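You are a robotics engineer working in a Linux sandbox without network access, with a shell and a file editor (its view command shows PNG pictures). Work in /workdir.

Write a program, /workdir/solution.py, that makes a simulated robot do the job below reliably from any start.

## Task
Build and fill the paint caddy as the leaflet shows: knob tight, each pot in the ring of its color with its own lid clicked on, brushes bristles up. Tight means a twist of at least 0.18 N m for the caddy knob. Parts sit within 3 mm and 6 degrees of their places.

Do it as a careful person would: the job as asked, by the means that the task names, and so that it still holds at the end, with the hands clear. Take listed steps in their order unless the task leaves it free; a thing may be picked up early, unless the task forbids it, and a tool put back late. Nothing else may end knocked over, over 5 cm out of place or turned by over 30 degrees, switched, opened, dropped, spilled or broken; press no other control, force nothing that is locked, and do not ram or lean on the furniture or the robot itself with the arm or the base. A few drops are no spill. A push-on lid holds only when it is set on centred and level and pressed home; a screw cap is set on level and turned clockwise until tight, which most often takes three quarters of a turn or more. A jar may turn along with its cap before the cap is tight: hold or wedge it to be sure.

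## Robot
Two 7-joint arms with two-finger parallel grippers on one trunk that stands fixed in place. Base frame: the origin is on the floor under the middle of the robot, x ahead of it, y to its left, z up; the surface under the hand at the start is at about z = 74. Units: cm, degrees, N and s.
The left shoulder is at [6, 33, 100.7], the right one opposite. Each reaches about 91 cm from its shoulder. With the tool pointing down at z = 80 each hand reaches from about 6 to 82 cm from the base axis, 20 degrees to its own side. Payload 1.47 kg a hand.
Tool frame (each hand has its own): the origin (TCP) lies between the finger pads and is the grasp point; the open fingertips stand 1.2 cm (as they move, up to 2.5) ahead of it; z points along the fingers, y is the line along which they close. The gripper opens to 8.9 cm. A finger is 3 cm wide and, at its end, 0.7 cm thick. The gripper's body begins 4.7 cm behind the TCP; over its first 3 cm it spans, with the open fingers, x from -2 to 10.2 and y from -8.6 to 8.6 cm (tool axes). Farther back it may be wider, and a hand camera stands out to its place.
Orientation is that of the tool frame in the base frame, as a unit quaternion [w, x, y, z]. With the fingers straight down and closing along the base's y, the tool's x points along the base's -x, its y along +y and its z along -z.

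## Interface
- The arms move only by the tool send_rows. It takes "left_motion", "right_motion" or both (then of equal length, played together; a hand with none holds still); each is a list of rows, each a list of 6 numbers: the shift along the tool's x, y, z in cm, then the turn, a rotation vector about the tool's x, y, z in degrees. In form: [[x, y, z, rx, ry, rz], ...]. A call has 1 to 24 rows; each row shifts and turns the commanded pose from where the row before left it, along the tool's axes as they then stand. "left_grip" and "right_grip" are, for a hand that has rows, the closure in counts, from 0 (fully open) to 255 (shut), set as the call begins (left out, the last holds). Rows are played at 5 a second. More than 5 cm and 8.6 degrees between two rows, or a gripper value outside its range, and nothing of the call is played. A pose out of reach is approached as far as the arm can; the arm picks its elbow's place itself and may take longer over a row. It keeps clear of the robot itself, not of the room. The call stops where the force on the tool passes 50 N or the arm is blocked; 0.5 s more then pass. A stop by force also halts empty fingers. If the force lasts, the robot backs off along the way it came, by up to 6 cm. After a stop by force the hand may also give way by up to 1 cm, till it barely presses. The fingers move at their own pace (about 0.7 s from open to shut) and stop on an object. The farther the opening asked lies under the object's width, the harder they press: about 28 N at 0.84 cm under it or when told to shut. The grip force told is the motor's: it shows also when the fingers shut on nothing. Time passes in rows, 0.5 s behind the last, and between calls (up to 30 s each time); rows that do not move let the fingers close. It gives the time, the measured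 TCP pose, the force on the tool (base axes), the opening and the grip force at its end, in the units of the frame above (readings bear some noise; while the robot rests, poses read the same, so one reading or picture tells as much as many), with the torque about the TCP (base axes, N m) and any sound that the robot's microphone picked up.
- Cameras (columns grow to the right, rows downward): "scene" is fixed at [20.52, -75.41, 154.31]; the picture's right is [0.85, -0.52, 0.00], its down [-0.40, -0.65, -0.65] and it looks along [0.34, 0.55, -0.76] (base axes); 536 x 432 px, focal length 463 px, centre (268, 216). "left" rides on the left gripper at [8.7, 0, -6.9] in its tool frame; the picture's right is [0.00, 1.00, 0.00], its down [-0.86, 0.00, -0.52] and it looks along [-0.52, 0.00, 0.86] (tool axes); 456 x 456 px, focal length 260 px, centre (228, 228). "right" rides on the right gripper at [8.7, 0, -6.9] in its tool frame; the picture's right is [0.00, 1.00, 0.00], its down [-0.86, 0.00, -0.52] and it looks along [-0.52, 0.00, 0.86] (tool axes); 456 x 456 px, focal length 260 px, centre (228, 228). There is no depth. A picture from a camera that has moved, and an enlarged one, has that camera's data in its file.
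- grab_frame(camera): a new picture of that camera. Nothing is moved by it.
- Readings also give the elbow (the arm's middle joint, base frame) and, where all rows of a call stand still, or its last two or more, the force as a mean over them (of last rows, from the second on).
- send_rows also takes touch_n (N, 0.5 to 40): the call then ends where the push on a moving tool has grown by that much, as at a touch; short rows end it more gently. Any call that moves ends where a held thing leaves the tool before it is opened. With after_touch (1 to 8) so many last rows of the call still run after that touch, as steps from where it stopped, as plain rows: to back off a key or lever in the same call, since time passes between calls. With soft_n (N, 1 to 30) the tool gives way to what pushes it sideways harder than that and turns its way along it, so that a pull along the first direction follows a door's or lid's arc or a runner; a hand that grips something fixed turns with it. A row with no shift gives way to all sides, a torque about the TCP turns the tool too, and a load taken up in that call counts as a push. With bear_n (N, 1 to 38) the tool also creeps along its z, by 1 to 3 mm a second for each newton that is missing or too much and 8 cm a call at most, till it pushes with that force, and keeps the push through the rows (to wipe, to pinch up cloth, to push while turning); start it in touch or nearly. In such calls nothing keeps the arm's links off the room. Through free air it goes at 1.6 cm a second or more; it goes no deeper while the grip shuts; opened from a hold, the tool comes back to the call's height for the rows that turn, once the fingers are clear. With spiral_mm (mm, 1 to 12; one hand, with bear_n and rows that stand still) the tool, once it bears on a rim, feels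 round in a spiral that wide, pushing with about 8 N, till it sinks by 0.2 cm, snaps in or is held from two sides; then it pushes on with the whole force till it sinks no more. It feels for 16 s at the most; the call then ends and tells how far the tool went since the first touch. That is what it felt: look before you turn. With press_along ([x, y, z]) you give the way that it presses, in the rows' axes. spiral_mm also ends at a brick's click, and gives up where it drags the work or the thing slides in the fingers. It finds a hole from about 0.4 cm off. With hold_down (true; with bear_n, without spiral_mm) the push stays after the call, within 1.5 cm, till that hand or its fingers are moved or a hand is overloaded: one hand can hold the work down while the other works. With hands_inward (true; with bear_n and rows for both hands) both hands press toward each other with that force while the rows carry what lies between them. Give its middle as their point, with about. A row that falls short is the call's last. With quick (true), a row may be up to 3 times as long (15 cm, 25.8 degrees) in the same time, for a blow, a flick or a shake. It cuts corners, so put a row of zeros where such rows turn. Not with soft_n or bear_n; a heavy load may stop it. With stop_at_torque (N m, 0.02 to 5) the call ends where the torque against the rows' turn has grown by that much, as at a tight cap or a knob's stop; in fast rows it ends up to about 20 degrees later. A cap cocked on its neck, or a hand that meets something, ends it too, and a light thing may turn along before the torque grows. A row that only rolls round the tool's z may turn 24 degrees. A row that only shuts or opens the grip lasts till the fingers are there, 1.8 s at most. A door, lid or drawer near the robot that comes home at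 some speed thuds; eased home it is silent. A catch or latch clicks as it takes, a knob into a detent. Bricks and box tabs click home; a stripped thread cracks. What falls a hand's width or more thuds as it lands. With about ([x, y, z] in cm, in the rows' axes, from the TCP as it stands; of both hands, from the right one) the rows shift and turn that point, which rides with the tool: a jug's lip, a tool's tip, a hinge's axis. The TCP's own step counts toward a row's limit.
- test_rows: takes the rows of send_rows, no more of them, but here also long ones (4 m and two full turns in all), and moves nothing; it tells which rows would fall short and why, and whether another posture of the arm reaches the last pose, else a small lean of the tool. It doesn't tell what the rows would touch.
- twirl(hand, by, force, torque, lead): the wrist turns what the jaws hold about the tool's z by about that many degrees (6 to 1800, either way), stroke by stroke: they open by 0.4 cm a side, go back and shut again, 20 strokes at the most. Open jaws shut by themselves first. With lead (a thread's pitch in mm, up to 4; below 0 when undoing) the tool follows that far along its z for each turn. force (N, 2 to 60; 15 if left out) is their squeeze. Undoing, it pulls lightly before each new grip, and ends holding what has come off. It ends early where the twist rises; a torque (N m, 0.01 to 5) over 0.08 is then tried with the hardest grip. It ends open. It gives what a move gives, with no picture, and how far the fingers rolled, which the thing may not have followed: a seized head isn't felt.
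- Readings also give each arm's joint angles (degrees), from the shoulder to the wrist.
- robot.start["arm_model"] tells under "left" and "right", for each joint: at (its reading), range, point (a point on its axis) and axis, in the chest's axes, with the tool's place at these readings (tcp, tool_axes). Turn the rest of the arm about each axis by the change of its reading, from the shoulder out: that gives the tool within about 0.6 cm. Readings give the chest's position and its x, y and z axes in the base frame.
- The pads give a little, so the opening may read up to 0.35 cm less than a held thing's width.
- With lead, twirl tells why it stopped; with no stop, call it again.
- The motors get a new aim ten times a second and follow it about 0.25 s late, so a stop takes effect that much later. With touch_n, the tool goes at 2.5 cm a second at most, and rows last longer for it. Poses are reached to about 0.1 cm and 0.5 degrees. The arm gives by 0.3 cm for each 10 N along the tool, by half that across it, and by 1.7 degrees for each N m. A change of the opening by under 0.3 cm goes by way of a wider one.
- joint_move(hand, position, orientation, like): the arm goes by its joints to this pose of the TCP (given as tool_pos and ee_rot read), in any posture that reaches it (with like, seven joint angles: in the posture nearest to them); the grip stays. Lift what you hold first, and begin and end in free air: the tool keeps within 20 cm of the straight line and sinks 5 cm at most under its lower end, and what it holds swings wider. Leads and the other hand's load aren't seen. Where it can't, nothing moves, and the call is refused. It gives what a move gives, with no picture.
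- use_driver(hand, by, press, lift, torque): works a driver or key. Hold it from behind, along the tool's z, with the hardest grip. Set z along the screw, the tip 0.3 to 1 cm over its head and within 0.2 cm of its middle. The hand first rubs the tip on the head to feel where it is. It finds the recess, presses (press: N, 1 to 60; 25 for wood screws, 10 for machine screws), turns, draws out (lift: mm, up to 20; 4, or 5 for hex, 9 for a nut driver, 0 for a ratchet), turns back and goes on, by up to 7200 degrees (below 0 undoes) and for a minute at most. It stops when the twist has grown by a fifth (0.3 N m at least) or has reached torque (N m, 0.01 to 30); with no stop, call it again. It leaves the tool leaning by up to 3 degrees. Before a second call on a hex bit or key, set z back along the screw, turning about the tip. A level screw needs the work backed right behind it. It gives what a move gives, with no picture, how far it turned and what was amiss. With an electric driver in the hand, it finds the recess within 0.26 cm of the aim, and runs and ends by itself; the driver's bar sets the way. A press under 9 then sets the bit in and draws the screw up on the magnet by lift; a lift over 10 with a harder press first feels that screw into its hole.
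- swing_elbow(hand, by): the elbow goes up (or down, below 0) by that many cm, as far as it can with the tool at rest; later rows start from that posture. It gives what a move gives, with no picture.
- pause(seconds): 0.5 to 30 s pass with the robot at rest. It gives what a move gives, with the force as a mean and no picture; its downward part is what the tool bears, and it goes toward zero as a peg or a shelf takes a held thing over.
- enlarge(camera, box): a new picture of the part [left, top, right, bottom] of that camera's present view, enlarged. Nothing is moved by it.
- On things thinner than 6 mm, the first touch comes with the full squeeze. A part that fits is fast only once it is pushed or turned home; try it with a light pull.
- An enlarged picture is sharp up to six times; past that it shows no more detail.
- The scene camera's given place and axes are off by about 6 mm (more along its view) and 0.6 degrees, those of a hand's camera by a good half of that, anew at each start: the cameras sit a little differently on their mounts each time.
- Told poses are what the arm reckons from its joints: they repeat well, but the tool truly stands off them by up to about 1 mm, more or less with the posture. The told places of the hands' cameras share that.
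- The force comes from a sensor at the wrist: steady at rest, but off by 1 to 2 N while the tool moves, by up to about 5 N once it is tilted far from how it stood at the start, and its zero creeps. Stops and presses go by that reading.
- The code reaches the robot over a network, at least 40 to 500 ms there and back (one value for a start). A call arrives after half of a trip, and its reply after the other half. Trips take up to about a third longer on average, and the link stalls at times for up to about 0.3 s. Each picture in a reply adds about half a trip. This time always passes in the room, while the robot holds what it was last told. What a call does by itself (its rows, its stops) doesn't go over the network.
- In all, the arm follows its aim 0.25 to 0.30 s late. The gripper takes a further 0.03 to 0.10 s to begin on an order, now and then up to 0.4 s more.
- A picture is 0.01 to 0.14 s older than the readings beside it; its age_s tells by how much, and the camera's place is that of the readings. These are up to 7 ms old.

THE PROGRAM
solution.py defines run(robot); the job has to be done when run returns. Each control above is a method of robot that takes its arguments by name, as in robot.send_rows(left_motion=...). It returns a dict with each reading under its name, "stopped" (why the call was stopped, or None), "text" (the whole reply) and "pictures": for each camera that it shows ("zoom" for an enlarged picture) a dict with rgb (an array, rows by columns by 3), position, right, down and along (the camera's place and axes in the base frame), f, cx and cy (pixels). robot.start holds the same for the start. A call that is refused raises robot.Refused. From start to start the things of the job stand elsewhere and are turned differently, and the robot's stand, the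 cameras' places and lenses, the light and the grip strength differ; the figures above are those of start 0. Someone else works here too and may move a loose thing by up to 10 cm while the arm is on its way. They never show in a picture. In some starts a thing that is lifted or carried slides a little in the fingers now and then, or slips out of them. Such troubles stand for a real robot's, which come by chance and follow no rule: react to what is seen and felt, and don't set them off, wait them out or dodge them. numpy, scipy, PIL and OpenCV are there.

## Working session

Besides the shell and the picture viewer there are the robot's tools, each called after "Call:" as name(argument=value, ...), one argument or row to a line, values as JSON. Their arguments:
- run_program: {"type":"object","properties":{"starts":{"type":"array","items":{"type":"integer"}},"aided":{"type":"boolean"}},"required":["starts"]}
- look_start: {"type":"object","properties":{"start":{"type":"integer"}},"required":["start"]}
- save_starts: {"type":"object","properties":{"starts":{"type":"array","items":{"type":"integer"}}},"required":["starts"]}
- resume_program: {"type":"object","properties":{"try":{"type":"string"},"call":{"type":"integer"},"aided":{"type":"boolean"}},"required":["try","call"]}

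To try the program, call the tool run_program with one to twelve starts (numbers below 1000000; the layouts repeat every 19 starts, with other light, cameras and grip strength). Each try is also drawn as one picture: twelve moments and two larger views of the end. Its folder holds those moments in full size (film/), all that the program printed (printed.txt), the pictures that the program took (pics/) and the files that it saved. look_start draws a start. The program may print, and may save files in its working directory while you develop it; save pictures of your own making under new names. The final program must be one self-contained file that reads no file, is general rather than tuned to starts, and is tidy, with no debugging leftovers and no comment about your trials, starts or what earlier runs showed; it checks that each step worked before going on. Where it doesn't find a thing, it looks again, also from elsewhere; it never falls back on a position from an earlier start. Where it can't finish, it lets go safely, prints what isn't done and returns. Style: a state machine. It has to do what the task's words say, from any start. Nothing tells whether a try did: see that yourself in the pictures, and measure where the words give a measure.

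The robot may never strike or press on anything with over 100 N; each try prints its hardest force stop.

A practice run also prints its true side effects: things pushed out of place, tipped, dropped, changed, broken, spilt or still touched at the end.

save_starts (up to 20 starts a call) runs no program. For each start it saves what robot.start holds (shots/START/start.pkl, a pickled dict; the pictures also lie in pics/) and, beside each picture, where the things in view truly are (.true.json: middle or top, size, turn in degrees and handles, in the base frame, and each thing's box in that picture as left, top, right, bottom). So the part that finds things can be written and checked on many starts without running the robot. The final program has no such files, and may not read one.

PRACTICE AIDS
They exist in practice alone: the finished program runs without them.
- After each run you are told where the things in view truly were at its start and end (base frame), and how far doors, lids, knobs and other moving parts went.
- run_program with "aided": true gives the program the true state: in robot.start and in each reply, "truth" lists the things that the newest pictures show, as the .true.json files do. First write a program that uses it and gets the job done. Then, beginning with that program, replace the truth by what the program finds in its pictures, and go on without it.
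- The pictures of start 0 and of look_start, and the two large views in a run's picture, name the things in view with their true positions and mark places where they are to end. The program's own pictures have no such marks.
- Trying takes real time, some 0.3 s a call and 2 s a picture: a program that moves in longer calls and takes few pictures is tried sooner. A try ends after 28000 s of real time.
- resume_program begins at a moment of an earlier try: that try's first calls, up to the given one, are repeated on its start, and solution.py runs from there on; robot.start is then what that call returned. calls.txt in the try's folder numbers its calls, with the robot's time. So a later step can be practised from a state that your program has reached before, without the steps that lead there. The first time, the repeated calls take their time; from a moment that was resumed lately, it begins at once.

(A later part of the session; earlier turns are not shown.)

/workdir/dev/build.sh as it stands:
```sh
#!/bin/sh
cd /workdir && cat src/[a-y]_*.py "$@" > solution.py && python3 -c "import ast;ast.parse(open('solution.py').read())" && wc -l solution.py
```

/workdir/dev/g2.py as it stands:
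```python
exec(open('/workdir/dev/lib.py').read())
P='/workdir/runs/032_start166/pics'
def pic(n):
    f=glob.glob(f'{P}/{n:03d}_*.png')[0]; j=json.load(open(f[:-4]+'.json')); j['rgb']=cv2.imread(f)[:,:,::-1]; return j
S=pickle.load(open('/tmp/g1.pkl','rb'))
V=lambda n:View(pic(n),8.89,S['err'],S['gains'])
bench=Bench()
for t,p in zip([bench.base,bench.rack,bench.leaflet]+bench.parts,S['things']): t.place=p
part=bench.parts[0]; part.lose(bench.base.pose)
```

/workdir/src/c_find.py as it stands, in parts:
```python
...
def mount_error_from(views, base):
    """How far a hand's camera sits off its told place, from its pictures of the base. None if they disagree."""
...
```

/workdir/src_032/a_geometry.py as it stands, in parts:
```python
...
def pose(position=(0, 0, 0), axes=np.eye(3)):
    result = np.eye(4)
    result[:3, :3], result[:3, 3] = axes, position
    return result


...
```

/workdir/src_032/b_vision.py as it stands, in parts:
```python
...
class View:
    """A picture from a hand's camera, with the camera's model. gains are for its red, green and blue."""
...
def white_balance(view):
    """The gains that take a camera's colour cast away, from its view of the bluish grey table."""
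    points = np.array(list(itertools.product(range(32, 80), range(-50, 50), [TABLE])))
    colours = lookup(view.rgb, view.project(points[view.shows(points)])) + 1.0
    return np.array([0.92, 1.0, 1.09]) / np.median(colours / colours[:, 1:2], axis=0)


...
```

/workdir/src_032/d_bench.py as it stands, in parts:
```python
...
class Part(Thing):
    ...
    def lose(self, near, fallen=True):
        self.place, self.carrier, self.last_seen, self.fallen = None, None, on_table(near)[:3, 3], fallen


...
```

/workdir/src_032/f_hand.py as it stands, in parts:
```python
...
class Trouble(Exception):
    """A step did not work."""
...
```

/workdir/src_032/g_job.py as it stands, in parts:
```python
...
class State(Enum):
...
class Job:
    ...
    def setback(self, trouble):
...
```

```bash
cd /workdir; grep -nE "TROUBLE|found|fallen|  plan" runs/033_start166/log.txt | cut -c1-230 | head -50; sed -n 60,100p runs/032_start166/calls.txt | tr '\n' ';'; echo; sed -n 60,100p runs/033_start166/calls.txt | tr '\n' ';'
```

```text
75: 128.8   plan grey spacer left cost 4.2 lean 35 at [77.42 12.91 74.  ] tilt 0 yaw -38 -> (-71, 0) base cpu 0.5
113: 199.9   plan black brush holder left cost 3.0 lean 0 at [65.84 22.23 74.  ] tilt 0 yaw -20 -> (-101, 0) base cpu 0.1
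147: 245.5   plan brown carrying grip left cost 1.8 lean 10 at [66.09 30.72 74.  ] tilt 0 yaw 0 -> (-34, 0) base cpu 0.4
180: 289.2   plan gold knob left cost 1.8 lean 0 at [48.39 22.37 74.  ] tilt 0 yaw -15 -> (-19, 0) base cpu 0.1
214: 481.5   plan orange pot left cost 3.8 lean 10 at [ 47.92 -20.18  74.  ] tilt 0 yaw -60 -> (-86, 0) base cpu 3.2
245: 521.8   plan purple pot left cost 4.8 lean 0 at [70.54 37.42 74.  ] tilt 0 yaw 7 -> (-38, 0) table cpu 3.6
270: 559.6   plan purple pot right cost 2.4 lean 10 at [43.  3. 74.] tilt 0 yaw 60 -> (64, 0) base cpu 2.9
305: 611.5   plan yellow pot left cost 2.3 lean 0 at [46.32 13.97 74.  ] tilt 0 yaw -22 -> (-108, 0) base cpu 3.0
314: 632.8   plan yellow pot left cost 2.4 lean -10 at [45.28 22.86 74.  ] tilt 0 yaw 7 -> (64, 0) base cpu 2.8
345: 669.4   plan green pot left cost 2.2 lean 0 at [54.37 44.57 74.  ] tilt 0 yaw 15 -> (-41, 0) base cpu 2.8
378: 714.0   plan blue pot left cost 2.9 lean 0 at [56.09 34.01 74.  ] tilt 0 yaw 0 -> (-86, 0) base cpu 2.7
410: 756.3   plan red pot left cost 6.9 lean 10 at [76.23 25.51 74.  ] tilt 0 yaw -8 -> (-41, 0) base cpu 1.9
442: 798.6   plan red lid right cost 3.5 lean -10 at [ 49.44 -39.83  74.  ] tilt 0 yaw 15 -> (139, 0) base cpu 0.6
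480: 855.2   plan orange lid right cost 4.0 lean -10 at [ 51.99 -29.49  74.  ] tilt 0 yaw 30 -> (-101, 0) base cpu 0.7
513: 900.0   plan purple lid right cost 3.1 lean 15 at [ 80.89 -39.87  74.  ] tilt 0 yaw -8 -> (79, 0) base cpu 0.5
546: 945.5   plan yellow lid right cost 2.6 lean 0 at [ 59.59 -28.55  74.  ] tilt 0 yaw -60 -> (64, 0) base cpu 0.7
572: 984.5 TROUBLE the yellow lid has slipped out | , 70.6, -3.4, 62.0, -28.3] | right_elbow: [27.3, -19.48, 116.5] | right joints allow a turn about the tool's z of: [220.0, -160.0] | chest position: [-0.0, 0.01, 100.7] | chest a
584:1009.4       fallen [409, 412, 415] (array([61.34,  3.86, 79.38]), 0, np.float64(0.63)) cpu 4.8
589:1038.2       fallen [409, 412, 415, 418, 420, 422] (array([61.35,  3.85, 79.42]), 0, np.float64(0.57)) cpu 5.8
590:1038.2   found yellow lid ('middle', array([61.35,  3.85, 79.42]), 'axis', array([ 0., -0.,  1.]), 'fallen', np.True_, 'carrier', False) cpu 11.6
592:1038.2   plan yellow lid left cost 3.5 lean 0 at [61.35  3.85 78.89] tilt 0 yaw -102 -> (-101, 0) base cpu 2.0
636:1106.0   plan green lid right cost 2.0 lean 0 at [46.65 -7.93 74.  ] tilt 0 yaw 30 -> (19, 0) base cpu 1.0
671:1156.2   plan blue lid right cost 3.2 lean 10 at [ 78.36 -30.5   74.  ] tilt 0 yaw 15 -> (87, 0) base cpu 0.6
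703:1198.0   plan teal brush right cost 2.9 lean 10 at [ 69.69 -23.59  74.6 ] tilt 0 yaw 50 -> (34, 0) base cpu 0.8
736:1242.8   plan teal brush right cost 2.6 lean 0 at [ 68.72 -29.    74.6 ] tilt 0 yaw 35 -> (-56, 0) base cpu 0.9
769:1288.1   plan teal brush right cost 2.5 lean 0 at [ 67.74 -34.41  74.6 ] tilt 0 yaw 50 -> (-56, 0) base cpu 0.8
803:1339.2   plan teal brush right cost 2.0 lean 0 at [ 66.76 -39.82  74.6 ] tilt 0 yaw -3 -> (34, 0) base cpu 0.6
60 147.2 s swing_elbow;61 153.0 s send_rows;62 155.8 s send_rows;63 156.3 s grab_frame;64 158.7 s send_rows;65 159.1 s enlarge;66 160.9 s send_rows;67 163.2 s send_rows;68 164.5 s send_rows;69 166.1 s send_rows;70 166.6 s enlarge;71 170.6 s send_rows;72 172.1 s send_rows;73 173.5 s swing_elbow;74 178.5 s send_rows;75 179.8 s swing_elbow;76 180.2 s enlarge;77 182.1 s swing_elbow;78 188.0 s send_rows;79 189.1 s send_rows;80 189.6 s enlarge;81 196.0 s send_rows;82 197.2 s send_rows;83 197.6 s enlarge;84 211.7 s send_rows;85 216.3 s send_rows;86 216.7 s enlarge;87 222.7 s send_rows;88 223.1 s enlarge;89 229.1 s send_rows;90 229.5 s enlarge;91 242.1 s send_rows;92 244.4 s send_rows;93 245.8 s swing_elbow;94 246.4 s grab_frame;95 248.9 s send_rows;96 249.3 s enlarge;97 251.2 s send_rows;98 253.8 s send_rows;99 255.2 s send_rows;100 256.7 s send_rows;
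60 150.9 s swing_elbow;61 156.6 s send_rows;62 159.5 s send_rows;63 159.8 s grab_frame;64 162.1 s send_rows;65 162.6 s enlarge;66 164.4 s send_rows;67 166.7 s send_rows;68 168.0 s send_rows;69 169.6 s send_rows;70 170.0 s enlarge;71 175.6 s send_rows;72 177.0 s swing_elbow;73 177.5 s enlarge;74 178.3 s enlarge;75 180.1 s send_rows;76 180.5 s enlarge;77 181.3 s enlarge;78 183.2 s send_rows;79 188.9 s send_rows;80 194.4 s send_rows;81 196.2 s send_rows;82 198.3 s send_rows;83 199.9 s send_rows;84 200.3 s enlarge;85 200.9 s enlarge;86 202.6 s swing_elbow;87 207.6 s send_rows;88 208.0 s grab_frame;89 210.6 s send_rows;90 210.9 s enlarge;91 212.9 s send_rows;92 215.1 s send_rows;93 216.7 s send_rows;94 218.2 s send_rows;95 218.7 s enlarge;96 224.7 s send_rows;97 225.1 s enlarge;98 225.9 s enlarge;99 227.8 s send_rows;100 228.1 s enlarge;
```

View /workdir/runs/033_start166/film.png

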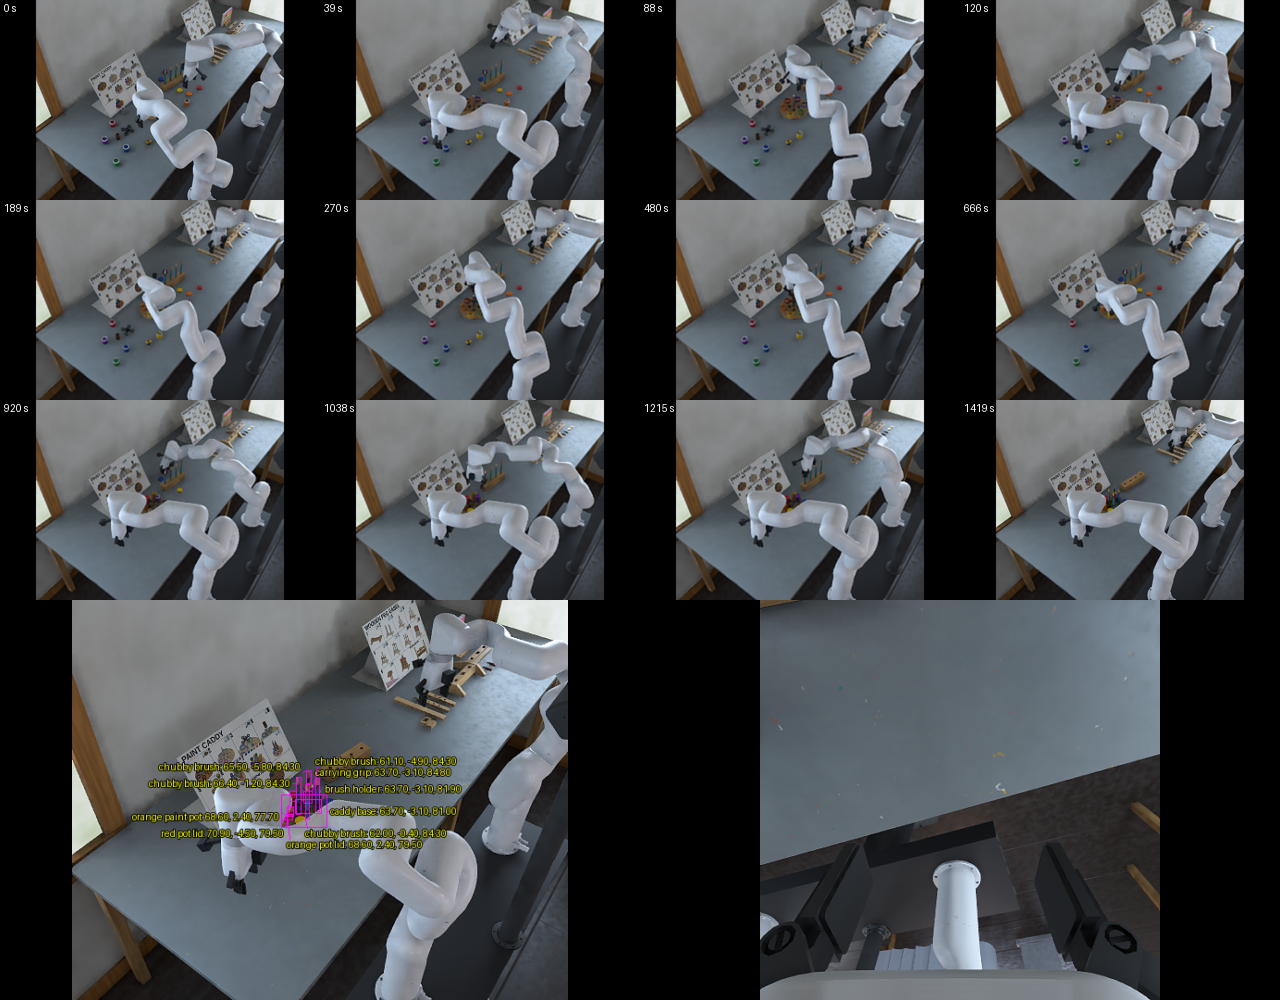

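```bash
cd /workdir && cat > /tmp/g8.py <<'E'
exec(open('/workdir/dev/g2.py').read())
import base64,zlib
gr=white_balance(View(pic(8),8.89,np.zeros(6),np.ones(3)))
er=mount_error_from([View(pic(n),8.89,np.zeros(6),gr) for n in (64,68,72)],bench.base.pose); print(er, S['err'])
print([(str(p),None if p.place is None else p.pose[:2,3].round(1).tolist()) for p in bench.parts])
blob=base64.b64encode(zlib.compress(pickle.dumps((S['things'],[S['err'],er],[S['gains'],gr])))).decode()
open('/workdir/dev/z_resume2.py','w').write('''
import base64 as _b64, zlib as _zl
_T, _M, _G = _pk.loads(_zl.decompress(_b64.b64decode(%r)))
_run0 = run
class _Started:
    def __init__(s, r):
        s.r = r; s.Refused = r.Refused; s.start = dict(r.start); s.start['pictures'] = {h: r.grab_frame(camera=h)['pictures'][h] for h in ('left', 'right')}
    def __getattr__(s, n): return getattr(s.r, n)
def run(robot):
    _run0(_Started(robot))
CAP = 640
_choose = Job.choose
Job.choose = lambda self: State.FINISH if self.bench.parts[0].carrier is self.bench.base else _choose(self)
def MAIN(j):
    b = j.bench
    for t, p in zip([b.base, b.rack, b.leaflet] + b.parts, _T): t.place = p
    for h, m, g in zip(j.hands, _M, _G): h.mount_error, h.gains, h.calibrated = m, g, True
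    j.part = b.parts[0]; j.part.lose(j.hand.tool)
    j.run(j.setback(Trouble('resumed')))
'''%blob)
E
OMP_NUM_THREADS=1 python3 /tmp/g8.py; sh dev/build.sh dev/z_debug.py dev/z_resume2.py
```

```text
[ 0.29 -0.07 -0.58 -0.02  0.21 -0.03] [-0.31 -0.03 -0.56 -0.22  0.04  0.01]
[('grey spacer', None), ('black brush holder', [65.8, 22.2]), ('brown carrying grip', [66.2, 30.6]), ('gold knob', [48.4, 22.4]), ('red pot', [76.1, 24.9]), ('orange pot', [47.8, -19.9]), ('yellow pot', [46.3, 14.0]), ('green pot', [54.3, 44.6]), ('blue pot', [56.2, 34.0]), ('purple pot', [70.6, 37.4]), ('red lid', [49.3, -39.3]), ('orange lid', [51.8, -29.1]), ('yellow lid', [59.3, -28.2]), ('green lid', [46.6, -7.8]), ('blue lid', [78.0, -29.9]), ('purple lid', [80.6, -39.4]), ('teal brush', [66.6, -40.5]), ('teal brush', [67.6, -35.1]), ('teal brush', [68.6, -29.7]), ('teal brush', [69.5, -24.3])]
2460 solution.py
```

Call:
resume_program(
  try="032_start166",
  call=105,
)

```text
start 166: the program ran to its end; ended at 502 s after 85 calls; force stops 0; side effects: none; picture: runs/034_start166/film.png
truly, at the start (base frame, cm): caddy base middle [63.7, -3.1, 81.0], turned 79.0 degrees; red paint pot middle [76.2, 24.9, 75.9], turned 48.0 degrees; orange paint pot middle [48.0, -20.2, 75.9], turned 123.0 degrees; yellow paint pot middle [46.5, 14.0, 75.9], turned 173.0 degrees; green paint pot middle [54.5, 44.6, 75.9], turned 7.0 degrees; blue paint pot middle [56.3, 34.0, 75.9], turned -147.0 degrees; purple paint pot middle [70.7, 37.4, 75.9], turned -84.0 degrees; spacer tube middle [77.5, 12.8, 76.6], turned 167.0 degrees; brush holder middle [65.9, 22.2, 74.9], turned -110.0 degrees; carrying grip middle [66.3, 30.6, 76.0], turned 28.0 degrees; chubby brush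 middle [69.9, -24.4, 83.1], turned 80.0 degrees; chubby brush middle [68.9, -29.8, 83.1], turned 150.0 degrees; chubby brush middle [67.9, -35.3, 83.1], turned -140.0 degrees; chubby brush middle [66.9, -40.7, 83.1], turned -70.0 degrees; red pot lid middle [49.4, -39.9, 74.6], turned 151.0 degrees; orange pot lid middle [52.0, -29.6, 74.6], turned -52.0 degrees
truly, at the end (base frame, cm): caddy base middle [63.7, -3.1, 81.0], turned 79.0 degrees; orange paint pot middle [48.0, -20.2, 75.9], turned 123.0 degrees; yellow paint pot middle [46.5, 14.0, 75.9], turned 173.0 degrees; green paint pot middle [54.5, 44.6, 75.9], turned 7.0 degrees; blue paint pot middle [56.3, 34.0, 75.9], turned -147.0 degrees; purple paint pot middle [70.7, 37.4, 75.9], turned -84.0 degrees; spacer tube middle [63.7, -3.0, 78.4], turned 107.0 degrees; chubby brush middle [69.9, -24.4, 83.1], turned 80.0 degrees; chubby brush middle [68.9, -29.8, 83.1], turned 150.0 degrees; chubby brush middle [67.9, -35.3, 83.1], turned -140.0 degrees; chubby brush middle [66.9, -40.7, 83.1], turned -70.0 degrees; red pot lid middle [49.4, -39.9, 74.6], turned 151.0 degrees; orange pot lid middle [52.0, -29.6, 74.6], turned -52.0 degrees; yellow pot lid middle [59.6, -28.7, 74.6], turned -118.0 degrees; green pot lid middle [46.8, -8.0, 74.6], turned -44.0 degrees; blue pot lid middle [78.3, -30.6, 74.6], turned 7.0 degrees
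Trouble: resumed
Trouble: the left hand did not get where it was sent (stopped in row 8 (left hand): the held thing left the tool; the commanded pose is now the measured one)
Not done: not in place: black brush holder, brown carrying grip, gold knob, red pot, orange pot, yellow pot, green pot, blue pot, purple pot, red lid, orange lid, yellow lid, green lid, blue lid, purple lid, teal brush, teal brush, teal brush, teal brush
```

```bash
cd /workdir && grep -nE "^ *[0-9.]+ [A-Z]+|found|fallen|  plan" runs/034_start166/log.txt | cut -c1-190 | head -60; sh dev/build.sh; awk 'length>120' solution.py; python3 dev/unused.py; diff solution.py keep/solution_032.py; cp -r src src_035; cp solution.py keep/solution_035.py; md5sum solution.py
```

```text
1:   0.0 TROUBLE resumed | orce: [0.2, 0.0, 0.4] | right_mean force: [0.07, 0.0, 0.41] | right_moment: [0.01, 0.02, 0.02] | right_opening: 8.88 | right_gripper_force: 0.1 | right_joint angle
3:   0.0 RECOVER grey spacer
6: 274.1 CHOOSE grey spacer
7: 274.1 SEARCH grey spacer
16: 303.2       fallen [7, 11, 14] (array([62.28, -0.05, 77.91]), 90, np.float32(0.52)) cpu 7.0
23: 337.1       fallen [7, 11, 14, 18, 20, 23] (array([62.28, -0.06, 77.9 ]), 90, np.float32(0.49)) cpu 4.4
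24: 337.1   found grey spacer ('middle', array([62.28, -0.06, 77.9 ]), 'axis', array([0.74, 0.68, 0.01]), 'fallen', True, 'carrier', False) cpu 13.3
25: 337.1 CHOOSE grey spacer
26: 337.1   plan grey spacer left cost 14.0 lean 60 at [60.36 -1.82 77.88] tilt 90 yaw 43 -> (-71, 0) base cpu 2.5
27: 337.1 APPROACH grey spacer
31: 350.1 GRASP grey spacer
37: 358.8 LIFT grey spacer
40: 360.4 CARRY grey spacer
42: 363.8 TROUBLE the left hand did not get where it was sent (stopped in row 8 (left hand): the held thing left the tool; the commanded pose is now the measured one) | ng: 8.88 | right_grip
44: 363.8 RECOVER grey spacer
47: 367.6 CHOOSE grey spacer
48: 367.6 SEARCH grey spacer
55: 393.0       fallen [40, 43, 46] (array([65.83,  0.25, 77.63]), 72, np.float32(0.51)) cpu 7.6
60: 424.7       fallen [40, 43, 46, 49, 51, 53] (array([65.79,  0.27, 77.61]), 106, np.float32(0.47)) cpu 4.1
61: 424.7   found grey spacer ('middle', array([65.79,  0.27, 77.61]), 'axis', array([ 0.95, -0.13,  0.28]), 'fallen', True, 'carrier', False) cpu 13.7
62: 424.7 CHOOSE grey spacer
63: 424.7   plan grey spacer right cost 15.6 lean 60 at [63.32  0.61 76.88] tilt 74 yaw 36 -> (71, 0) base cpu 2.3
64: 424.7 APPROACH grey spacer
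72: 451.5 GRASP grey spacer
78: 460.1 LIFT grey spacer
81: 461.6 CARRY grey spacer
84: 471.9 ALIGN grey spacer
90: 474.7 INSERT grey spacer
94: 488.8 RELEASE grey spacer
97: 492.9 CHECK grey spacer
2313 solution.py
905c905
<         """Points with the part's colour and clear edges near by, and whether another thing may prop it there."""
---
>         """Points with the part's colour and with edges near by, and whether another thing may prop it there."""
911c911
<             edgy = cv2.GaussianBlur((np.linalg.norm(view.edges, axis=2) > 0.5) * colours, (0, 0), 0.6 * blur)
---
>             edgy = cv2.GaussianBlur(np.linalg.norm(view.edges, axis=2) * colours, (0, 0), 0.6 * blur)
920c920
<         kept = kept[np.argsort(-scores[kept])[:20000 if shape.size < 3 else 2500]]
---
>         kept = kept[np.argsort(-scores[kept])[:12000 if shape.size < 3 else 2500]]
b06169a03f3ffc00993d9ea3d90f8f8b  solution.py
```

Call:
run_program(
  starts=[178,179,180,181,182,183,184,185,186,187,188,189],
)

```text
start 178: the program ran to its end; ended at 1211 s after 583 calls; force stops 0; side effects: none; picture: runs/035_start178/film.png
truly, at the start (base frame, cm): caddy base middle [60.8, 1.7, 81.0], turned -87.0 degrees; red paint pot middle [63.4, 51.9, 75.9], turned -102.0 degrees; orange paint pot middle [44.9, 36.7, 75.9], turned -150.0 degrees; yellow paint pot middle [51.8, 43.3, 75.9], turned -127.0 degrees; green paint pot middle [59.7, 24.0, 75.9], turned -17.0 degrees; blue paint pot middle [44.1, 6.7, 75.9], turned -36.0 degrees; purple paint pot middle [40.3, 18.5, 75.9], turned -151.0 degrees; spacer tube middle [49.2, 26.1, 76.6], turned 81.0 degrees; brush holder middle [71.3, 19.0, 74.9], turned -106.0 degrees; carrying grip middle [67.7, 27.6, 76.0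], turned -51.0 degrees; chubby brush middle [63.3, -17.0, 83.1], turned 91.0 degrees; chubby brush middle [63.4, -22.5, 83.1], turned 161.0 degrees; chubby brush middle [63.5, -28.0, 83.1], turned -129.0 degrees; chubby brush middle [63.6, -33.5, 83.1], turned -59.0 degrees; red pot lid middle [41.2, -31.9, 74.6], turned 29.0 degrees; orange pot lid middle [79.3, -35.1, 74.6], turned -54.0 degrees
truly, at the end (base frame, cm): caddy base middle [60.8, 1.7, 81.0], turned -87.0 degrees; red paint pot middle [53.5, 1.5, 77.7], turned -145.0 degrees; orange paint pot middle [57.5, -4.7, 77.7], turned 115.0 degrees; green paint pot middle [68.1, 2.0, 77.7], turned -37.0 degrees; blue paint pot middle [64.2, 8.3, 77.7], turned -71.0 degrees; purple paint pot middle [56.9, 7.9, 77.7], turned -49.0 degrees; spacer tube middle [60.8, 1.7, 78.4], turned 60.0 degrees; brush holder middle [60.8, 1.8, 81.9], turned -177.0 degrees; carrying grip middle [60.7, 1.8, 84.8], turned -64.0 degrees; chubby brush middle [63.0, 4.1, 84.3], turned 76.0 degrees; chubby brush middle [63.2, -0.4, 84.3], turned 72.0 degrees; chubby brush middle [58.5, 3.9, 84.3], turned -129.0 degrees; chubby brush middle [58.7, -0.6, 84.3], turned -14.0 degrees; red pot lid middle [53.5, 1.5, 79.5], turned 166.0 degrees; orange pot lid middle [57.5, -4.7, 79.5], turned 9.0 degrees; yellow pot lid middle [64.7, -4.4, 79.5], turned -101.0 degrees
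Trouble: the left hand did not get where it was sent (stopped in row 15 (left hand): the held thing left the tool; the commanded pose is now the measured one)
The caddy is built and filled.

start 179: the program ran to its end; ended at 1699 s after 793 calls; force stops 0; side effects: none; picture: runs/035_start179/film.png
truly, at the start (base frame, cm): caddy base middle [62.0, 3.0, 81.0], turned -90.0 degrees; red paint pot middle [70.7, 36.4, 75.9], turned 163.0 degrees; orange paint pot middle [58.2, 29.0, 75.9], turned -101.0 degrees; yellow paint pot middle [60.9, 18.2, 75.9], turned -129.0 degrees; green paint pot middle [73.5, 47.1, 75.9], turned -121.0 degrees; blue paint pot middle [57.8, 35.5, 75.9], turned -39.0 degrees; purple paint pot middle [41.2, 26.7, 75.9], turned -143.0 degrees; spacer tube middle [35.3, 34.4, 76.6], turned 74.0 degrees; brush holder middle [51.7, 44.8, 74.9], turned 21.0 degrees; carrying grip middle [71.5, 29.1, 76.0], turned 49.0 degrees; chubby brush middle [68.8, -14.2, 83.1], turned 91.0 degrees; chubby brush middle [68.8, -19.7, 83.1], turned 161.0 degrees; chubby brush middle [68.9, -25.2, 83.1], turned -129.0 degrees; chubby brush middle [68.9, -30.7, 83.1], turned -59.0 degrees; red pot lid middle [54.7, -22.5, 74.6], turned 55.0 degrees; orange pot lid middle [42.6, -11.6, 74.6], turned -172.0 degrees
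truly, at the end (base frame, cm): caddy base middle [62.0, 3.0, 81.0], turned -90.0 degrees; red paint pot middle [54.7, 3.1, 77.7], turned 160.0 degrees; orange paint pot middle [58.4, -3.2, 77.7], turned -169.0 degrees; green paint pot middle [69.3, 3.0, 77.7], turned -106.0 degrees; blue paint pot middle [65.7, 9.4, 77.7], turned -62.0 degrees; purple paint pot middle [58.4, 9.3, 77.7], turned -60.0 degrees; spacer tube middle [62.0, 3.1, 78.4], turned -11.0 degrees; brush holder middle [62.0, 3.1, 81.9], turned -90.0 degrees; carrying grip middle [62.0, 3.0, 84.8], turned 5.0 degrees; chubby brush middle [64.3, 5.4, 84.3], turned 75.0 degrees; chubby brush middle [64.3, 0.8, 84.3], turned 55.0 degrees; chubby brush middle [59.8, 5.2, 84.3], turned -137.0 degrees; chubby brush middle [59.7, 0.8, 84.3], turned -15.0 degrees; red pot lid middle [54.7, 3.1, 79.5], turned 69.0 degrees; orange pot lid middle [58.4, -3.2, 79.5], turned -59.0 degrees; yellow pot lid middle [65.7, -3.2, 79.5], turned 22.0 degrees
Trouble: the fingers did not close on the brown carrying grip
Trouble: the gold knob has slipped out
Trouble: the left hand did not get where it was sent (stopped in row 18 (left hand): the held thing left the tool; the commanded pose is now the measured one)
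Trouble: the right hand did not get where it was sent (stopped in row 7 (right hand): the held thing left the tool; the commanded pose is now the measured one)
Trouble: the blue lid has slipped out
The caddy is built and filled.

start 180: the program ran to its end; ended at 1266 s after 593 calls; force stops 0; side effects: none; picture: runs/035_start180/film.png
truly, at the start (base frame, cm): caddy base middle [57.0, -7.0, 81.0], turned -90.0 degrees; red paint pot middle [59.4, 17.5, 75.9], turned 140.0 degrees; orange paint pot middle [78.5, 19.5, 75.9], turned 4.0 degrees; yellow paint pot middle [61.2, 8.0, 75.9], turned -115.0 degrees; green paint pot middle [80.2, 31.7, 75.9], turned -142.0 degrees; blue paint pot middle [34.4, 6.8, 75.9], turned 167.0 degrees; purple paint pot middle [37.1, 22.7, 75.9], turned -89.0 degrees; spacer tube middle [73.3, 4.4, 76.6], turned 73.0 degrees; brush holder middle [68.5, 32.1, 74.9], turned -101.0 degrees; carrying grip middle [48.8, 31.6, 76.0], turned 29.0 degrees; chubby brush middle [58.3, -25.3, 83.1], turned 102.0 degrees; chubby brush middle [59.4, -30.7, 83.1], turned 172.0 degrees; chubby brush middle [60.5, -36.1, 83.1], turned -118.0 degrees; chubby brush middle [61.7, -41.5, 83.1], turned -48.0 degrees; red pot lid middle [46.9, -43.0, 74.6], turned -157.0 degrees; orange pot lid middle [48.2, -26.3, 74.6], turned -135.0 degrees
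truly, at the end (base frame, cm): caddy base middle [57.0, -7.0, 81.0], turned -90.0 degrees; red paint pot middle [49.7, -7.0, 77.7], turned 125.0 degrees; orange paint pot middle [53.4, -13.3, 77.7], turned 30.0 degrees; yellow paint pot middle [60.7, -13.2, 77.7], turned -85.0 degrees; green paint pot middle [64.3, -6.9, 77.7], turned 90.0 degrees; blue paint pot middle [60.7, -0.6, 77.7], turned -125.0 degrees; purple paint pot middle [53.3, -0.7, 77.7], turned -73.0 degrees; spacer tube middle [56.9, -7.0, 78.4], turned 26.0 degrees; brush holder middle [56.9, -7.0, 81.9], turned 90.0 degrees; carrying grip middle [57.0, -7.0, 84.8], turned -16.0 degrees; chubby brush middle [59.2, -4.7, 84.3], turned 91.0 degrees; chubby brush middle [59.3, -9.2, 84.3], turned 175.0 degrees; chubby brush middle [54.8, -4.8, 84.3], turned -129.0 degrees; chubby brush middle [54.8, -9.3, 84.3], turned 8.0 degrees; red pot lid middle [49.7, -7.0, 79.5], turned -112.0 degrees; orange pot lid middle [53.4, -13.3, 79.5], turned -74.0 degrees
Trouble: the left hand did not get where it was sent (stopped in row 7 (left hand): the held thing left the tool; the commanded pose is now the measured one)
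The caddy is built and filled.

start 181: the program ran to its end; ended at 1132 s after 546 calls; force stops 0; side effects: none; picture: runs/035_start181/film.png
truly, at the start (base frame, cm): caddy base middle [58.4, -7.9, 81.0], turned -93.0 degrees; red paint pot middle [45.0, 7.6, 75.9], turned -34.0 degrees; orange paint pot middle [38.2, 2.5, 75.9], turned -138.0 degrees; yellow paint pot middle [63.9, 10.1, 75.9], turned 67.0 degrees; green paint pot middle [67.1, 28.4, 75.9], turned -55.0 degrees; blue paint pot middle [53.0, 27.1, 75.9], turned 122.0 degrees; purple paint pot middle [59.6, 35.0, 75.9], turned -59.0 degrees; spacer tube middle [40.1, 16.9, 76.6], turned 69.0 degrees; brush holder middle [62.1, 20.8, 74.9], turned 178.0 degrees; carrying grip middle [40.2, 36.6, 76.0], turned 56.0 degrees; chubby brush middle [62.1, -25.6, 83.1], turned 95.0 degrees; chubby brush middle [62.5, -31.1, 83.1], turned 165.0 degrees; chubby brush middle [63.0, -36.6, 83.1], turned -125.0 degrees; chubby brush middle [63.4, -42.1, 83.1], turned -55.0 degrees; red pot lid middle [36.2, -31.3, 74.6], turned -105.0 degrees; orange pot lid middle [71.2, -26.3, 74.6], turned -60.0 degrees
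truly, at the end (base frame, cm): caddy base middle [58.3, -7.9, 81.0], turned -93.0 degrees; red paint pot middle [51.1, -7.4, 77.7], turned -52.0 degrees; orange paint pot middle [54.4, -14.0, 77.7], turned -89.0 degrees; green paint pot middle [65.7, -8.4, 77.7], turned -82.0 degrees; blue paint pot middle [62.4, -1.8, 77.7], turned 50.0 degrees; purple paint pot middle [55.2, -1.3, 77.7], turned -160.0 degrees; spacer tube middle [58.4, -7.8, 78.4], turned 44.0 degrees; brush holder middle [58.4, -7.9, 81.9], turned 86.0 degrees; carrying grip middle [58.4, -7.8, 84.8], turned 83.0 degrees; chubby brush middle [60.8, -5.7, 84.3], turned 87.0 degrees; chubby brush middle [60.5, -10.4, 84.3], turned 66.0 degrees; chubby brush middle [56.3, -5.6, 84.3], turned -133.0 degrees; chubby brush middle [56.0, -10.0, 84.3], turned -3.0 degrees; red pot lid middle [51.1, -7.4, 79.5], turned 79.0 degrees; orange pot lid middle [54.4, -14.0, 79.5], turned 19.0 degrees; yellow pot lid middle [61.6, -14.4, 79.5], turned 121.0 degrees
The caddy is built and filled.

start 182: the program ran to its end; ended at 1126 s after 592 calls; force stops 0; side effects: none; picture: runs/035_start182/film.png
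truly, at the start (base frame, cm): caddy base middle [61.6, 1.0, 81.0], turned -91.0 degrees; red paint pot middle [75.9, 6.8, 75.9], turned -23.0 degrees; orange paint pot middle [75.3, 18.7, 75.9], turned 122.0 degrees; yellow paint pot middle [66.3, 35.1, 75.9], turned 57.0 degrees; green paint pot middle [86.7, 25.9, 75.9], turned 67.0 degrees; blue paint pot middle [37.8, 0.3, 75.9], turned 47.0 degrees; purple paint pot middle [43.4, 21.1, 75.9], turned -51.0 degrees; spacer tube middle [44.6, 1.6, 76.6], turned 158.0 degrees; brush holder middle [58.6, 25.3, 74.9], turned -168.0 degrees; carrying grip middle [77.4, -8.7, 76.0], turned -135.0 degrees; chubby brush middle [70.0, -19.7, 83.1], turned 90.0 degrees; chubby brush middle [70.0, -25.2, 83.1], turned 160.0 degrees; chubby brush middle [70.0, -30.7, 83.1], turned -130.0 degrees; chubby brush middle [70.0, -36.2, 83.1], turned -60.0 degrees; red pot lid middle [66.5, -44.3, 74.6], turned -130.0 degrees; orange pot lid middle [74.1, -43.4, 74.6], turned 76.0 degrees
truly, at the end (base frame, cm): caddy base middle [61.6, 1.0, 81.0], turned -90.0 degrees; red paint pot middle [54.4, 1.0, 77.7], turned -51.0 degrees; orange paint pot middle [58.0, -5.3, 77.7], turned 160.0 degrees; yellow paint pot middle [65.4, -5.2, 77.7], turned -41.0 degrees; green paint pot middle [69.0, 1.1, 77.7], turned -26.0 degrees; blue paint pot middle [65.3, 7.4, 77.7], turned 18.0 degrees; purple paint pot middle [58.0, 7.3, 77.7], turned 62.0 degrees; spacer tube middle [61.6, 1.0, 78.4], turned 159.0 degrees; brush holder middle [61.6, 1.0, 81.9], turned 91.0 degrees; carrying grip middle [61.6, 1.0, 84.8], turned -111.0 degrees; chubby brush middle [63.9, 3.4, 84.3], turned 76.0 degrees; chubby brush middle [63.9, -1.3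, 84.3], turned 71.0 degrees; chubby brush middle [59.3, 3.2, 84.3], turned -137.0 degrees; chubby brush middle [59.5, -1.3, 84.3], turned -14.0 degrees; red pot lid middle [54.4, 1.0, 79.5], turned -129.0 degrees; orange pot lid middle [58.0, -5.3, 79.5], turned -164.0 degrees
Trouble: the right hand did not get where it was sent (stopped in row 11 (right hand): the held thing left the tool; the commanded pose is now the measured one)
The caddy is built and filled.

start 183: the program ran to its end; ended at 1348 s after 573 calls; force stops 0; side effects: none; picture: runs/035_start183/film.png
truly, at the start (base frame, cm): caddy base middle [56.9, -9.2, 81.0], turned -91.0 degrees; red paint pot middle [47.6, 18.3, 75.9], turned -129.0 degrees; orange paint pot middle [42.3, 30.5, 75.9], turned -148.0 degrees; yellow paint pot middle [42.4, -2.1, 75.9], turned 15.0 degrees; green paint pot middle [55.3, 10.9, 75.9], turned 82.0 degrees; blue paint pot middle [30.6, 7.2, 75.9], turned 121.0 degrees; purple paint pot middle [61.5, 15.9, 75.9], turned 70.0 degrees; spacer tube middle [49.3, 9.9, 76.6], turned 66.0 degrees; brush holder middle [71.4, 19.7, 74.9], turned -70.0 degrees; carrying grip middle [69.3, 28.1, 76.0], turned 58.0 degrees; chubby brush middle [65.6, -24.5, 83.1], turned 92.0 degrees; chubby brush middle [65.8, -30.0, 83.1], turned 162.0 degrees; chubby brush middle [65.9, -35.5, 83.1], turned -128.0 degrees; chubby brush middle [66.1, -41.0, 83.1], turned -58.0 degrees; red pot lid middle [52.0, -25.0, 74.6], turned 39.0 degrees; orange pot lid middle [34.0, -32.9, 74.6], turned 131.0 degrees
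truly, at the end (base frame, cm): caddy base middle [56.8, -9.2, 81.0], turned -91.0 degrees; red paint pot middle [49.6, -9.0, 77.7], turned -146.0 degrees; orange paint pot middle [53.1, -15.4, 77.7], turned 77.0 degrees; yellow paint pot middle [60.4, -15.5, 77.7], turned 51.0 degrees; green paint pot middle [64.2, -9.3, 77.7], turned 89.0 degrees; purple paint pot middle [53.4, -2.7, 77.7], turned -14.0 degrees; spacer tube middle [56.8, -9.1, 78.4], turned 74.0 degrees; brush holder middle [56.9, -9.2, 81.9], turned 179.0 degrees; carrying grip middle [56.9, -9.2, 84.8], turned 28.0 degrees; chubby brush middle [59.2, -7.0, 84.3], turned 89.0 degrees; chubby brush middle [59.1, -11.5, 84.3], turned 69.0 degrees; chubby brush middle [54.7, -6.9, 84.3], turned -131.0 degrees; chubby brush middle [54.6, -11.4, 84.3], turned -9.0 degrees; red pot lid middle [49.6, -9.0, 79.5], turned 38.0 degrees; orange pot lid middle [53.1, -15.4, 79.5], turned 40.0 degrees; yellow pot lid middle [60.4, -15.5, 79.5], turned -50.0 degrees
Trouble: the right hand did not get where it was sent (stopped in row 20 (right hand): the held thing left the tool; the commanded pose is now the measured one)
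The caddy is built and filled.

start 184: the program ran to its end; ended at 1091 s after 598 calls; force stops 0; side effects: none; picture: runs/035_start184/film.png
truly, at the start (base frame, cm): caddy base middle [55.3, -10.2, 81.0], turned -89.0 degrees; red paint pot middle [70.1, 4.6, 75.9], turned -67.0 degrees; orange paint pot middle [55.4, 22.2, 75.9], turned 51.0 degrees; yellow paint pot middle [57.7, 36.2, 75.9], turned 49.0 degrees; green paint pot middle [80.1, 28.3, 75.9], turned 128.0 degrees; blue paint pot middle [54.0, 5.0, 75.9], turned -78.0 degrees; purple paint pot middle [55.2, 13.8, 75.9], turned -150.0 degrees; spacer tube middle [66.9, 21.4, 76.6], turned 174.0 degrees; brush holder middle [38.2, 16.3, 74.9], turned -68.0 degrees; carrying grip middle [40.7, 29.4, 76.0], turned -90.0 degrees; chubby brush middle [66.0, -28.4, 83.1], turned 91.0 degrees; chubby brush middle [66.1, -33.9, 83.1], turned 161.0 degrees; chubby brush middle [66.3, -39.4, 83.1], turned -129.0 degrees; chubby brush middle [66.4, -44.9, 83.1], turned -59.0 degrees; red pot lid middle [46.1, -50.1, 74.6], turned -157.0 degrees; orange pot lid middle [50.2, -41.8, 74.6], turned 39.0 degrees
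truly, at the end (base frame, cm): caddy base middle [55.3, -10.2, 81.0], turned -89.0 degrees; red paint pot middle [48.1, -10.3, 77.7], turned -74.0 degrees; orange paint pot middle [51.8, -16.5, 77.7], turned -17.0 degrees; yellow paint pot middle [59.1, -16.4, 77.7], turned 35.0 degrees; green paint pot middle [62.7, -10.0, 77.7], turned 1.0 degrees; blue paint pot middle [59.0, -3.8, 77.7], turned -108.0 degrees; purple paint pot middle [51.6, -3.9, 77.7], turned 135.0 degrees; spacer tube middle [55.3, -10.2, 78.4], turned 147.0 degrees; brush holder middle [55.4, -10.2, 81.9], turned 1.0 degrees; carrying grip middle [55.4, -10.1, 84.8], turned 1.0 degrees; chubby brush middle [57.7, -7.8, 84.3], turned 91.0 degrees; chubby brush middle [57.7, -12.4, 84.3], turned 71.0 degrees; chubby brush middle [53.1, -8.0, 84.3], turned -128.0 degrees; chubby brush middle [53.1, -12.5, 84.3], turned 1.0 degrees; red pot lid middle [48.1, -10.3, 79.5], turned -104.0 degrees; orange pot lid middle [51.8, -16.5, 79.5], turned 138.0 degrees
The caddy is built and filled.

start 185: the program ran to its end; ended at 1187 s after 585 calls; force stops 0; side effects: none; picture: runs/035_start185/film.png
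truly, at the start (base frame, cm): caddy base middle [63.7, -3.1, 81.0], turned 79.0 degrees; red paint pot middle [76.2, 24.9, 75.9], turned 48.0 degrees; orange paint pot middle [48.0, -20.2, 75.9], turned 123.0 degrees; yellow paint pot middle [46.5, 14.0, 75.9], turned 173.0 degrees; green paint pot middle [54.5, 44.6, 75.9], turned 7.0 degrees; blue paint pot middle [56.3, 34.0, 75.9], turned -147.0 degrees; purple paint pot middle [70.7, 37.4, 75.9], turned -84.0 degrees; spacer tube middle [77.5, 12.8, 76.6], turned 167.0 degrees; brush holder middle [65.9, 22.2, 74.9], turned -110.0 degrees; carrying grip middle [66.3, 30.6, 76.0], turned 28.0 degrees; chubby brush middle [69.9, -24.4, 83.1], turned 80.0 degrees; chubby brush middle [68.9, -29.8, 83.1], turned 150.0 degrees; chubby brush middle [67.9, -35.3, 83.1], turned -140.0 degrees; chubby brush middle [66.9, -40.7, 83.1], turned -70.0 degrees; red pot lid middle [49.4, -39.9, 74.6], turned 151.0 degrees; orange pot lid middle [52.0, -29.6, 74.6], turned -52.0 degrees
truly, at the end (base frame, cm): caddy base middle [63.7, -3.1, 81.0], turned 79.0 degrees; red paint pot middle [70.9, -4.5, 77.7], turned 112.0 degrees; orange paint pot middle [68.5, 2.4, 77.7], turned 97.0 degrees; yellow paint pot middle [61.4, 3.9, 77.7], turned 86.0 degrees; green paint pot middle [56.6, -1.6, 77.7], turned -51.0 degrees; blue paint pot middle [58.9, -8.6, 77.7], turned 126.0 degrees; spacer tube middle [63.6, -3.1, 78.4], turned -145.0 degrees; brush holder middle [63.7, -3.1, 81.9], turned -102.0 degrees; carrying grip middle [63.6, -3.1, 84.8], turned -5.0 degrees; chubby brush middle [66.4, -1.3, 84.3], turned 64.0 degrees; chubby brush middle [65.4, -5.8, 84.3], turned 59.0 degrees; chubby brush middle [61.9,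 -0.4, 84.3], turned 129.0 degrees; chubby brush middle [61.0, -4.8, 84.3], turned -26.0 degrees; red pot lid middle [70.9, -4.5, 79.5], turned -91.0 degrees; orange pot lid middle [68.5, 2.4, 79.5], turned 176.0 degrees; yellow pot lid middle [61.4, 3.8, 79.5], turned 5.0 degrees
The caddy is built and filled.

start 186: the program ran to its end; ended at 1281 s after 642 calls; force stops 0; side effects: none; picture: runs/035_start186/film.png
truly, at the start (base frame, cm): caddy base middle [67.3, -6.7, 81.0], turned -89.0 degrees; red paint pot middle [60.4, 19.4, 75.9], turned -113.0 degrees; orange paint pot middle [51.5, 3.5, 75.9], turned 153.0 degrees; yellow paint pot middle [89.5, 18.2, 75.9], turned 24.0 degrees; green paint pot middle [48.4, 30.0, 75.9], turned 119.0 degrees; blue paint pot middle [75.3, 20.0, 75.9], turned 73.0 degrees; purple paint pot middle [45.3, 13.1, 75.9], turned -54.0 degrees; spacer tube middle [83.4, -10.7, 76.6], turned 41.0 degrees; brush holder middle [73.2, 37.8, 74.9], turned 71.0 degrees; carrying grip middle [68.6, 7.7, 76.0], turned 119.0 degrees; chubby brush middle [70.3, -24.5, 83.1], turned 106.0 degrees; chubby brush middle [71.8, -29.8, 83.1], turned 176.0 degrees; chubby brush middle [73.3, -35.0, 83.1], turned -114.0 degrees; chubby brush middle [74.8, -40.3, 83.1], turned -44.0 degrees; red pot lid middle [43.4, -31.4, 74.6], turned -1.0 degrees; orange pot lid middle [84.4, -37.1, 74.6], turned 103.0 degrees
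truly, at the end (base frame, cm): caddy base middle [67.3, -6.7, 81.0], turned -89.0 degrees; red paint pot middle [60.0, -6.8, 77.7], turned -128.0 degrees; orange paint pot middle [63.8, -13.1, 77.7], turned -146.0 degrees; green paint pot middle [74.6, -6.6, 77.7], turned 90.0 degrees; blue paint pot middle [70.9, -0.4, 77.7], turned 6.0 degrees; purple paint pot middle [63.5, -0.5, 77.7], turned -52.0 degrees; spacer tube middle [67.3, -6.8, 78.4], turned 96.0 degrees; brush holder middle [67.2, -6.8, 81.9], turned 91.0 degrees; carrying grip middle [67.2, -6.8, 84.8], turned 149.0 degrees; chubby brush middle [69.6, -4.5, 84.3], turned -164.0 degrees; chubby brush middle [69.6, -9.1, 84.3], turned 176.0 degrees; chubby brush middle [65.0, -4.6, 84.3], turned -128.0 degrees; chubby brush middle [65.0, -9.0, 84.3], turned 9.0 degrees; red pot lid middle [60.0, -6.8, 79.5], turned -30.0 degrees; orange pot lid middle [63.8, -13.1, 79.5], turned -159.0 degrees; yellow pot lid middle [71.0, -13.0, 79.5], turned 72.0 degrees
The caddy is built and filled.

start 187: the program ran to its end; ended at 1003 s after 542 calls; force stops 0; side effects: none; picture: runs/035_start187/film.png
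truly, at the start (base frame, cm): caddy base middle [57.3, 4.0, 81.0], turned -93.0 degrees; red paint pot middle [80.5, 32.4, 75.9], turned 79.0 degrees; orange paint pot middle [36.7, 30.3, 75.9], turned -171.0 degrees; yellow paint pot middle [34.8, -4.2, 75.9], turned -150.0 degrees; green paint pot middle [43.4, 45.9, 75.9], turned 44.0 degrees; blue paint pot middle [56.6, 48.6, 75.9], turned 62.0 degrees; purple paint pot middle [43.3, 31.2, 75.9], turned -99.0 degrees; spacer tube middle [72.7, 4.9, 76.6], turned 170.0 degrees; brush holder middle [64.6, 25.9, 74.9], turned 153.0 degrees; carrying grip middle [56.7, 41.3, 76.0], turned 36.0 degrees; chubby brush middle [61.7, -15.8, 83.1], turned 88.0 degrees; chubby brush middle [61.5, -21.3, 83.1], turned 158.0 degrees; chubby brush middle [61.4, -26.8, 83.1], turned -132.0 degrees; chubby brush middle [61.2, -32.3, 83.1], turned -62.0 degrees; red pot lid middle [44.8, -28.0, 74.6], turned -176.0 degrees; orange pot lid middle [42.0, -3.9, 74.6], turned 179.0 degrees
truly, at the end (base frame, cm): caddy base middle [57.2, 4.0, 81.0], turned -93.0 degrees; red paint pot middle [50.0, 4.5, 77.7], turned 38.0 degrees; orange paint pot middle [53.3, -2.1, 77.7], turned 40.0 degrees; green paint pot middle [64.6, 3.6, 77.7], turned 71.0 degrees; blue paint pot middle [61.2, 10.2, 77.7], turned -31.0 degrees; purple paint pot middle [54.0, 10.5, 77.7], turned -27.0 degrees; spacer tube middle [57.3, 4.1, 78.4], turned 155.0 degrees; brush holder middle [57.2, 4.0, 81.9], turned 87.0 degrees; carrying grip middle [57.3, 4.0, 84.8], turned -13.0 degrees; chubby brush middle [59.7, 6.2, 84.3], turned 71.0 degrees; chubby brush middle [59.4, 1.6, 84.3], turned 67.0 degrees; chubby brush middle [55.1, 6.3, 84.3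], turned -141.0 degrees; chubby brush middle [54.9, 1.9, 84.3], turned -18.0 degrees; red pot lid middle [50.0, 4.5, 79.5], turned -142.0 degrees; orange pot lid middle [53.3, -2.1, 79.5], turned -154.0 degrees; yellow pot lid middle [60.6, -2.4, 79.5], turned 127.0 degrees
The caddy is built and filled.

start 188: the program ran to its end; ended at 1516 s after 617 calls; force stops 0; side effects: none; picture: runs/035_start188/film.png
truly, at the start (base frame, cm): caddy base middle [66.3, -11.3, 81.0], turned 0.0 degrees; red paint pot middle [60.4, 7.1, 75.9], turned 142.0 degrees; orange paint pot middle [79.2, 28.7, 75.9], turned 83.0 degrees; yellow paint pot middle [78.9, 4.8, 75.9], turned 156.0 degrees; green paint pot middle [45.0, 5.6, 75.9], turned 49.0 degrees; blue paint pot middle [68.1, 12.6, 75.9], turned 99.0 degrees; purple paint pot middle [53.8, 23.6, 75.9], turned -98.0 degrees; spacer tube middle [54.7, 5.5, 76.6], turned 61.0 degrees; brush holder middle [66.7, 23.0, 74.9], turned 13.0 degrees; carrying grip middle [39.1, 15.8, 76.0], turned -68.0 degrees; chubby brush middle [66.7, -35.5, 83.1], turned 98.0 degrees; chubby brush middle [67.4, -40.9, 83.1], turned 168.0 degrees; chubby brush middle [68.1, -46.4, 83.1], turned -122.0 degrees; chubby brush middle [68.9, -51.8, 83.1], turned -52.0 degrees; red pot lid middle [34.0, -27.5, 74.6], turned -111.0 degrees; orange pot lid middle [53.6, -34.3, 74.6], turned -3.0 degrees
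truly, at the end (base frame, cm): caddy base middle [66.3, -11.3, 81.0], turned 0.0 degrees; red paint pot middle [66.4, -18.6, 77.7], turned 157.0 degrees; orange paint pot middle [72.7, -14.9, 77.7], turned 0.0 degrees; yellow paint pot middle [72.7, -7.6, 77.7], turned 141.0 degrees; green paint pot middle [66.3, -4.0, 77.7], turned 18.0 degrees; blue paint pot middle [60.0, -7.7, 77.7], turned 114.0 degrees; purple paint pot middle [60.1, -15.0, 77.7], turned -105.0 degrees; spacer tube middle [66.4, -11.3, 78.4], turned 30.0 degrees; brush holder middle [66.4, -11.3, 81.9], turned 90.0 degrees; carrying grip middle [66.4, -11.4, 84.8], turned -82.0 degrees; chubby brush middle [68.6, -9.0, 84.3], turned -165.0 degrees; chubby brush middle [68.7, -13.5, 84.3], turned 174.0 degrees; chubby brush middle [64.1, -9.1, 84.3], turned -129.0 degrees; chubby brush middle [64.1, -13.6, 84.3], turned 8.0 degrees; red pot lid middle [66.4, -18.6, 79.5], turned 160.0 degrees; orange pot lid middle [72.7, -14.9, 79.5], turned -3.0 degrees
The caddy is built and filled.

start 189: the program ran to its end; ended at 1034 s after 540 calls; force stops 0; side effects: none; picture: runs/035_start189/film.png
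truly, at the start (base frame, cm): caddy base middle [59.1, 2.5, 81.0], turned -91.0 degrees; red paint pot middle [67.7, 52.1, 75.9], turned 24.0 degrees; orange paint pot middle [81.1, 25.8, 75.9], turned -164.0 degrees; yellow paint pot middle [41.0, 16.1, 75.9], turned 132.0 degrees; green paint pot middle [67.7, 19.2, 75.9], turned 92.0 degrees; blue paint pot middle [61.9, 34.1, 75.9], turned -1.0 degrees; purple paint pot middle [38.0, 43.4, 75.9], turned -43.0 degrees; spacer tube middle [59.5, 19.0, 76.6], turned -176.0 degrees; brush holder middle [38.6, 0.6, 74.9], turned 81.0 degrees; carrying grip middle [46.2, 22.6, 76.0], turned 130.0 degrees; chubby brush middle [63.8, -15.7, 83.1], turned 73.0 degrees; chubby brush middle [62.2, -21.0, 83.1], turned 143.0 degrees; chubby brush middle [60.6, -26.2, 83.1], turned -147.0 degrees; chubby brush middle [59.0, -31.5, 83.1], turned -77.0 degrees; red pot lid middle [51.5, -30.7, 74.6], turned -103.0 degrees; orange pot lid middle [37.5, -11.5, 74.6], turned 56.0 degrees
truly, at the end (base frame, cm): caddy base middle [59.1, 2.5, 81.0], turned -91.0 degrees; red paint pot middle [51.8, 2.7, 77.7], turned -22.0 degrees; orange paint pot middle [55.4, -3.8, 77.7], turned -98.0 degrees; yellow paint pot middle [62.7, -3.9, 77.7], turned 70.0 degrees; green paint pot middle [66.4, 2.4, 77.7], turned 136.0 degrees; blue paint pot middle [62.9, 8.8, 77.7], turned -77.0 degrees; purple paint pot middle [55.6, 8.9, 77.7], turned 39.0 degrees; spacer tube middle [59.1, 2.5, 78.4], turned -177.0 degrees; brush holder middle [59.1, 2.5, 81.9], turned -1.0 degrees; carrying grip middle [59.2, 2.5, 84.8], turned 98.0 degrees; chubby brush middle [61.4, 4.8, 84.3], turned 74.0 degrees; chubby brush middle [61.4, 0.2,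 84.3], turned 69.0 degrees; chubby brush middle [56.9, 4.7, 84.3], turned 124.0 degrees; chubby brush middle [56.9, 0.3, 84.3], turned -38.0 degrees; red pot lid middle [51.8, 2.7, 79.5], turned 83.0 degrees; orange pot lid middle [55.4, -3.8, 79.5], turned 115.0 degrees
The caddy is built and filled.
```

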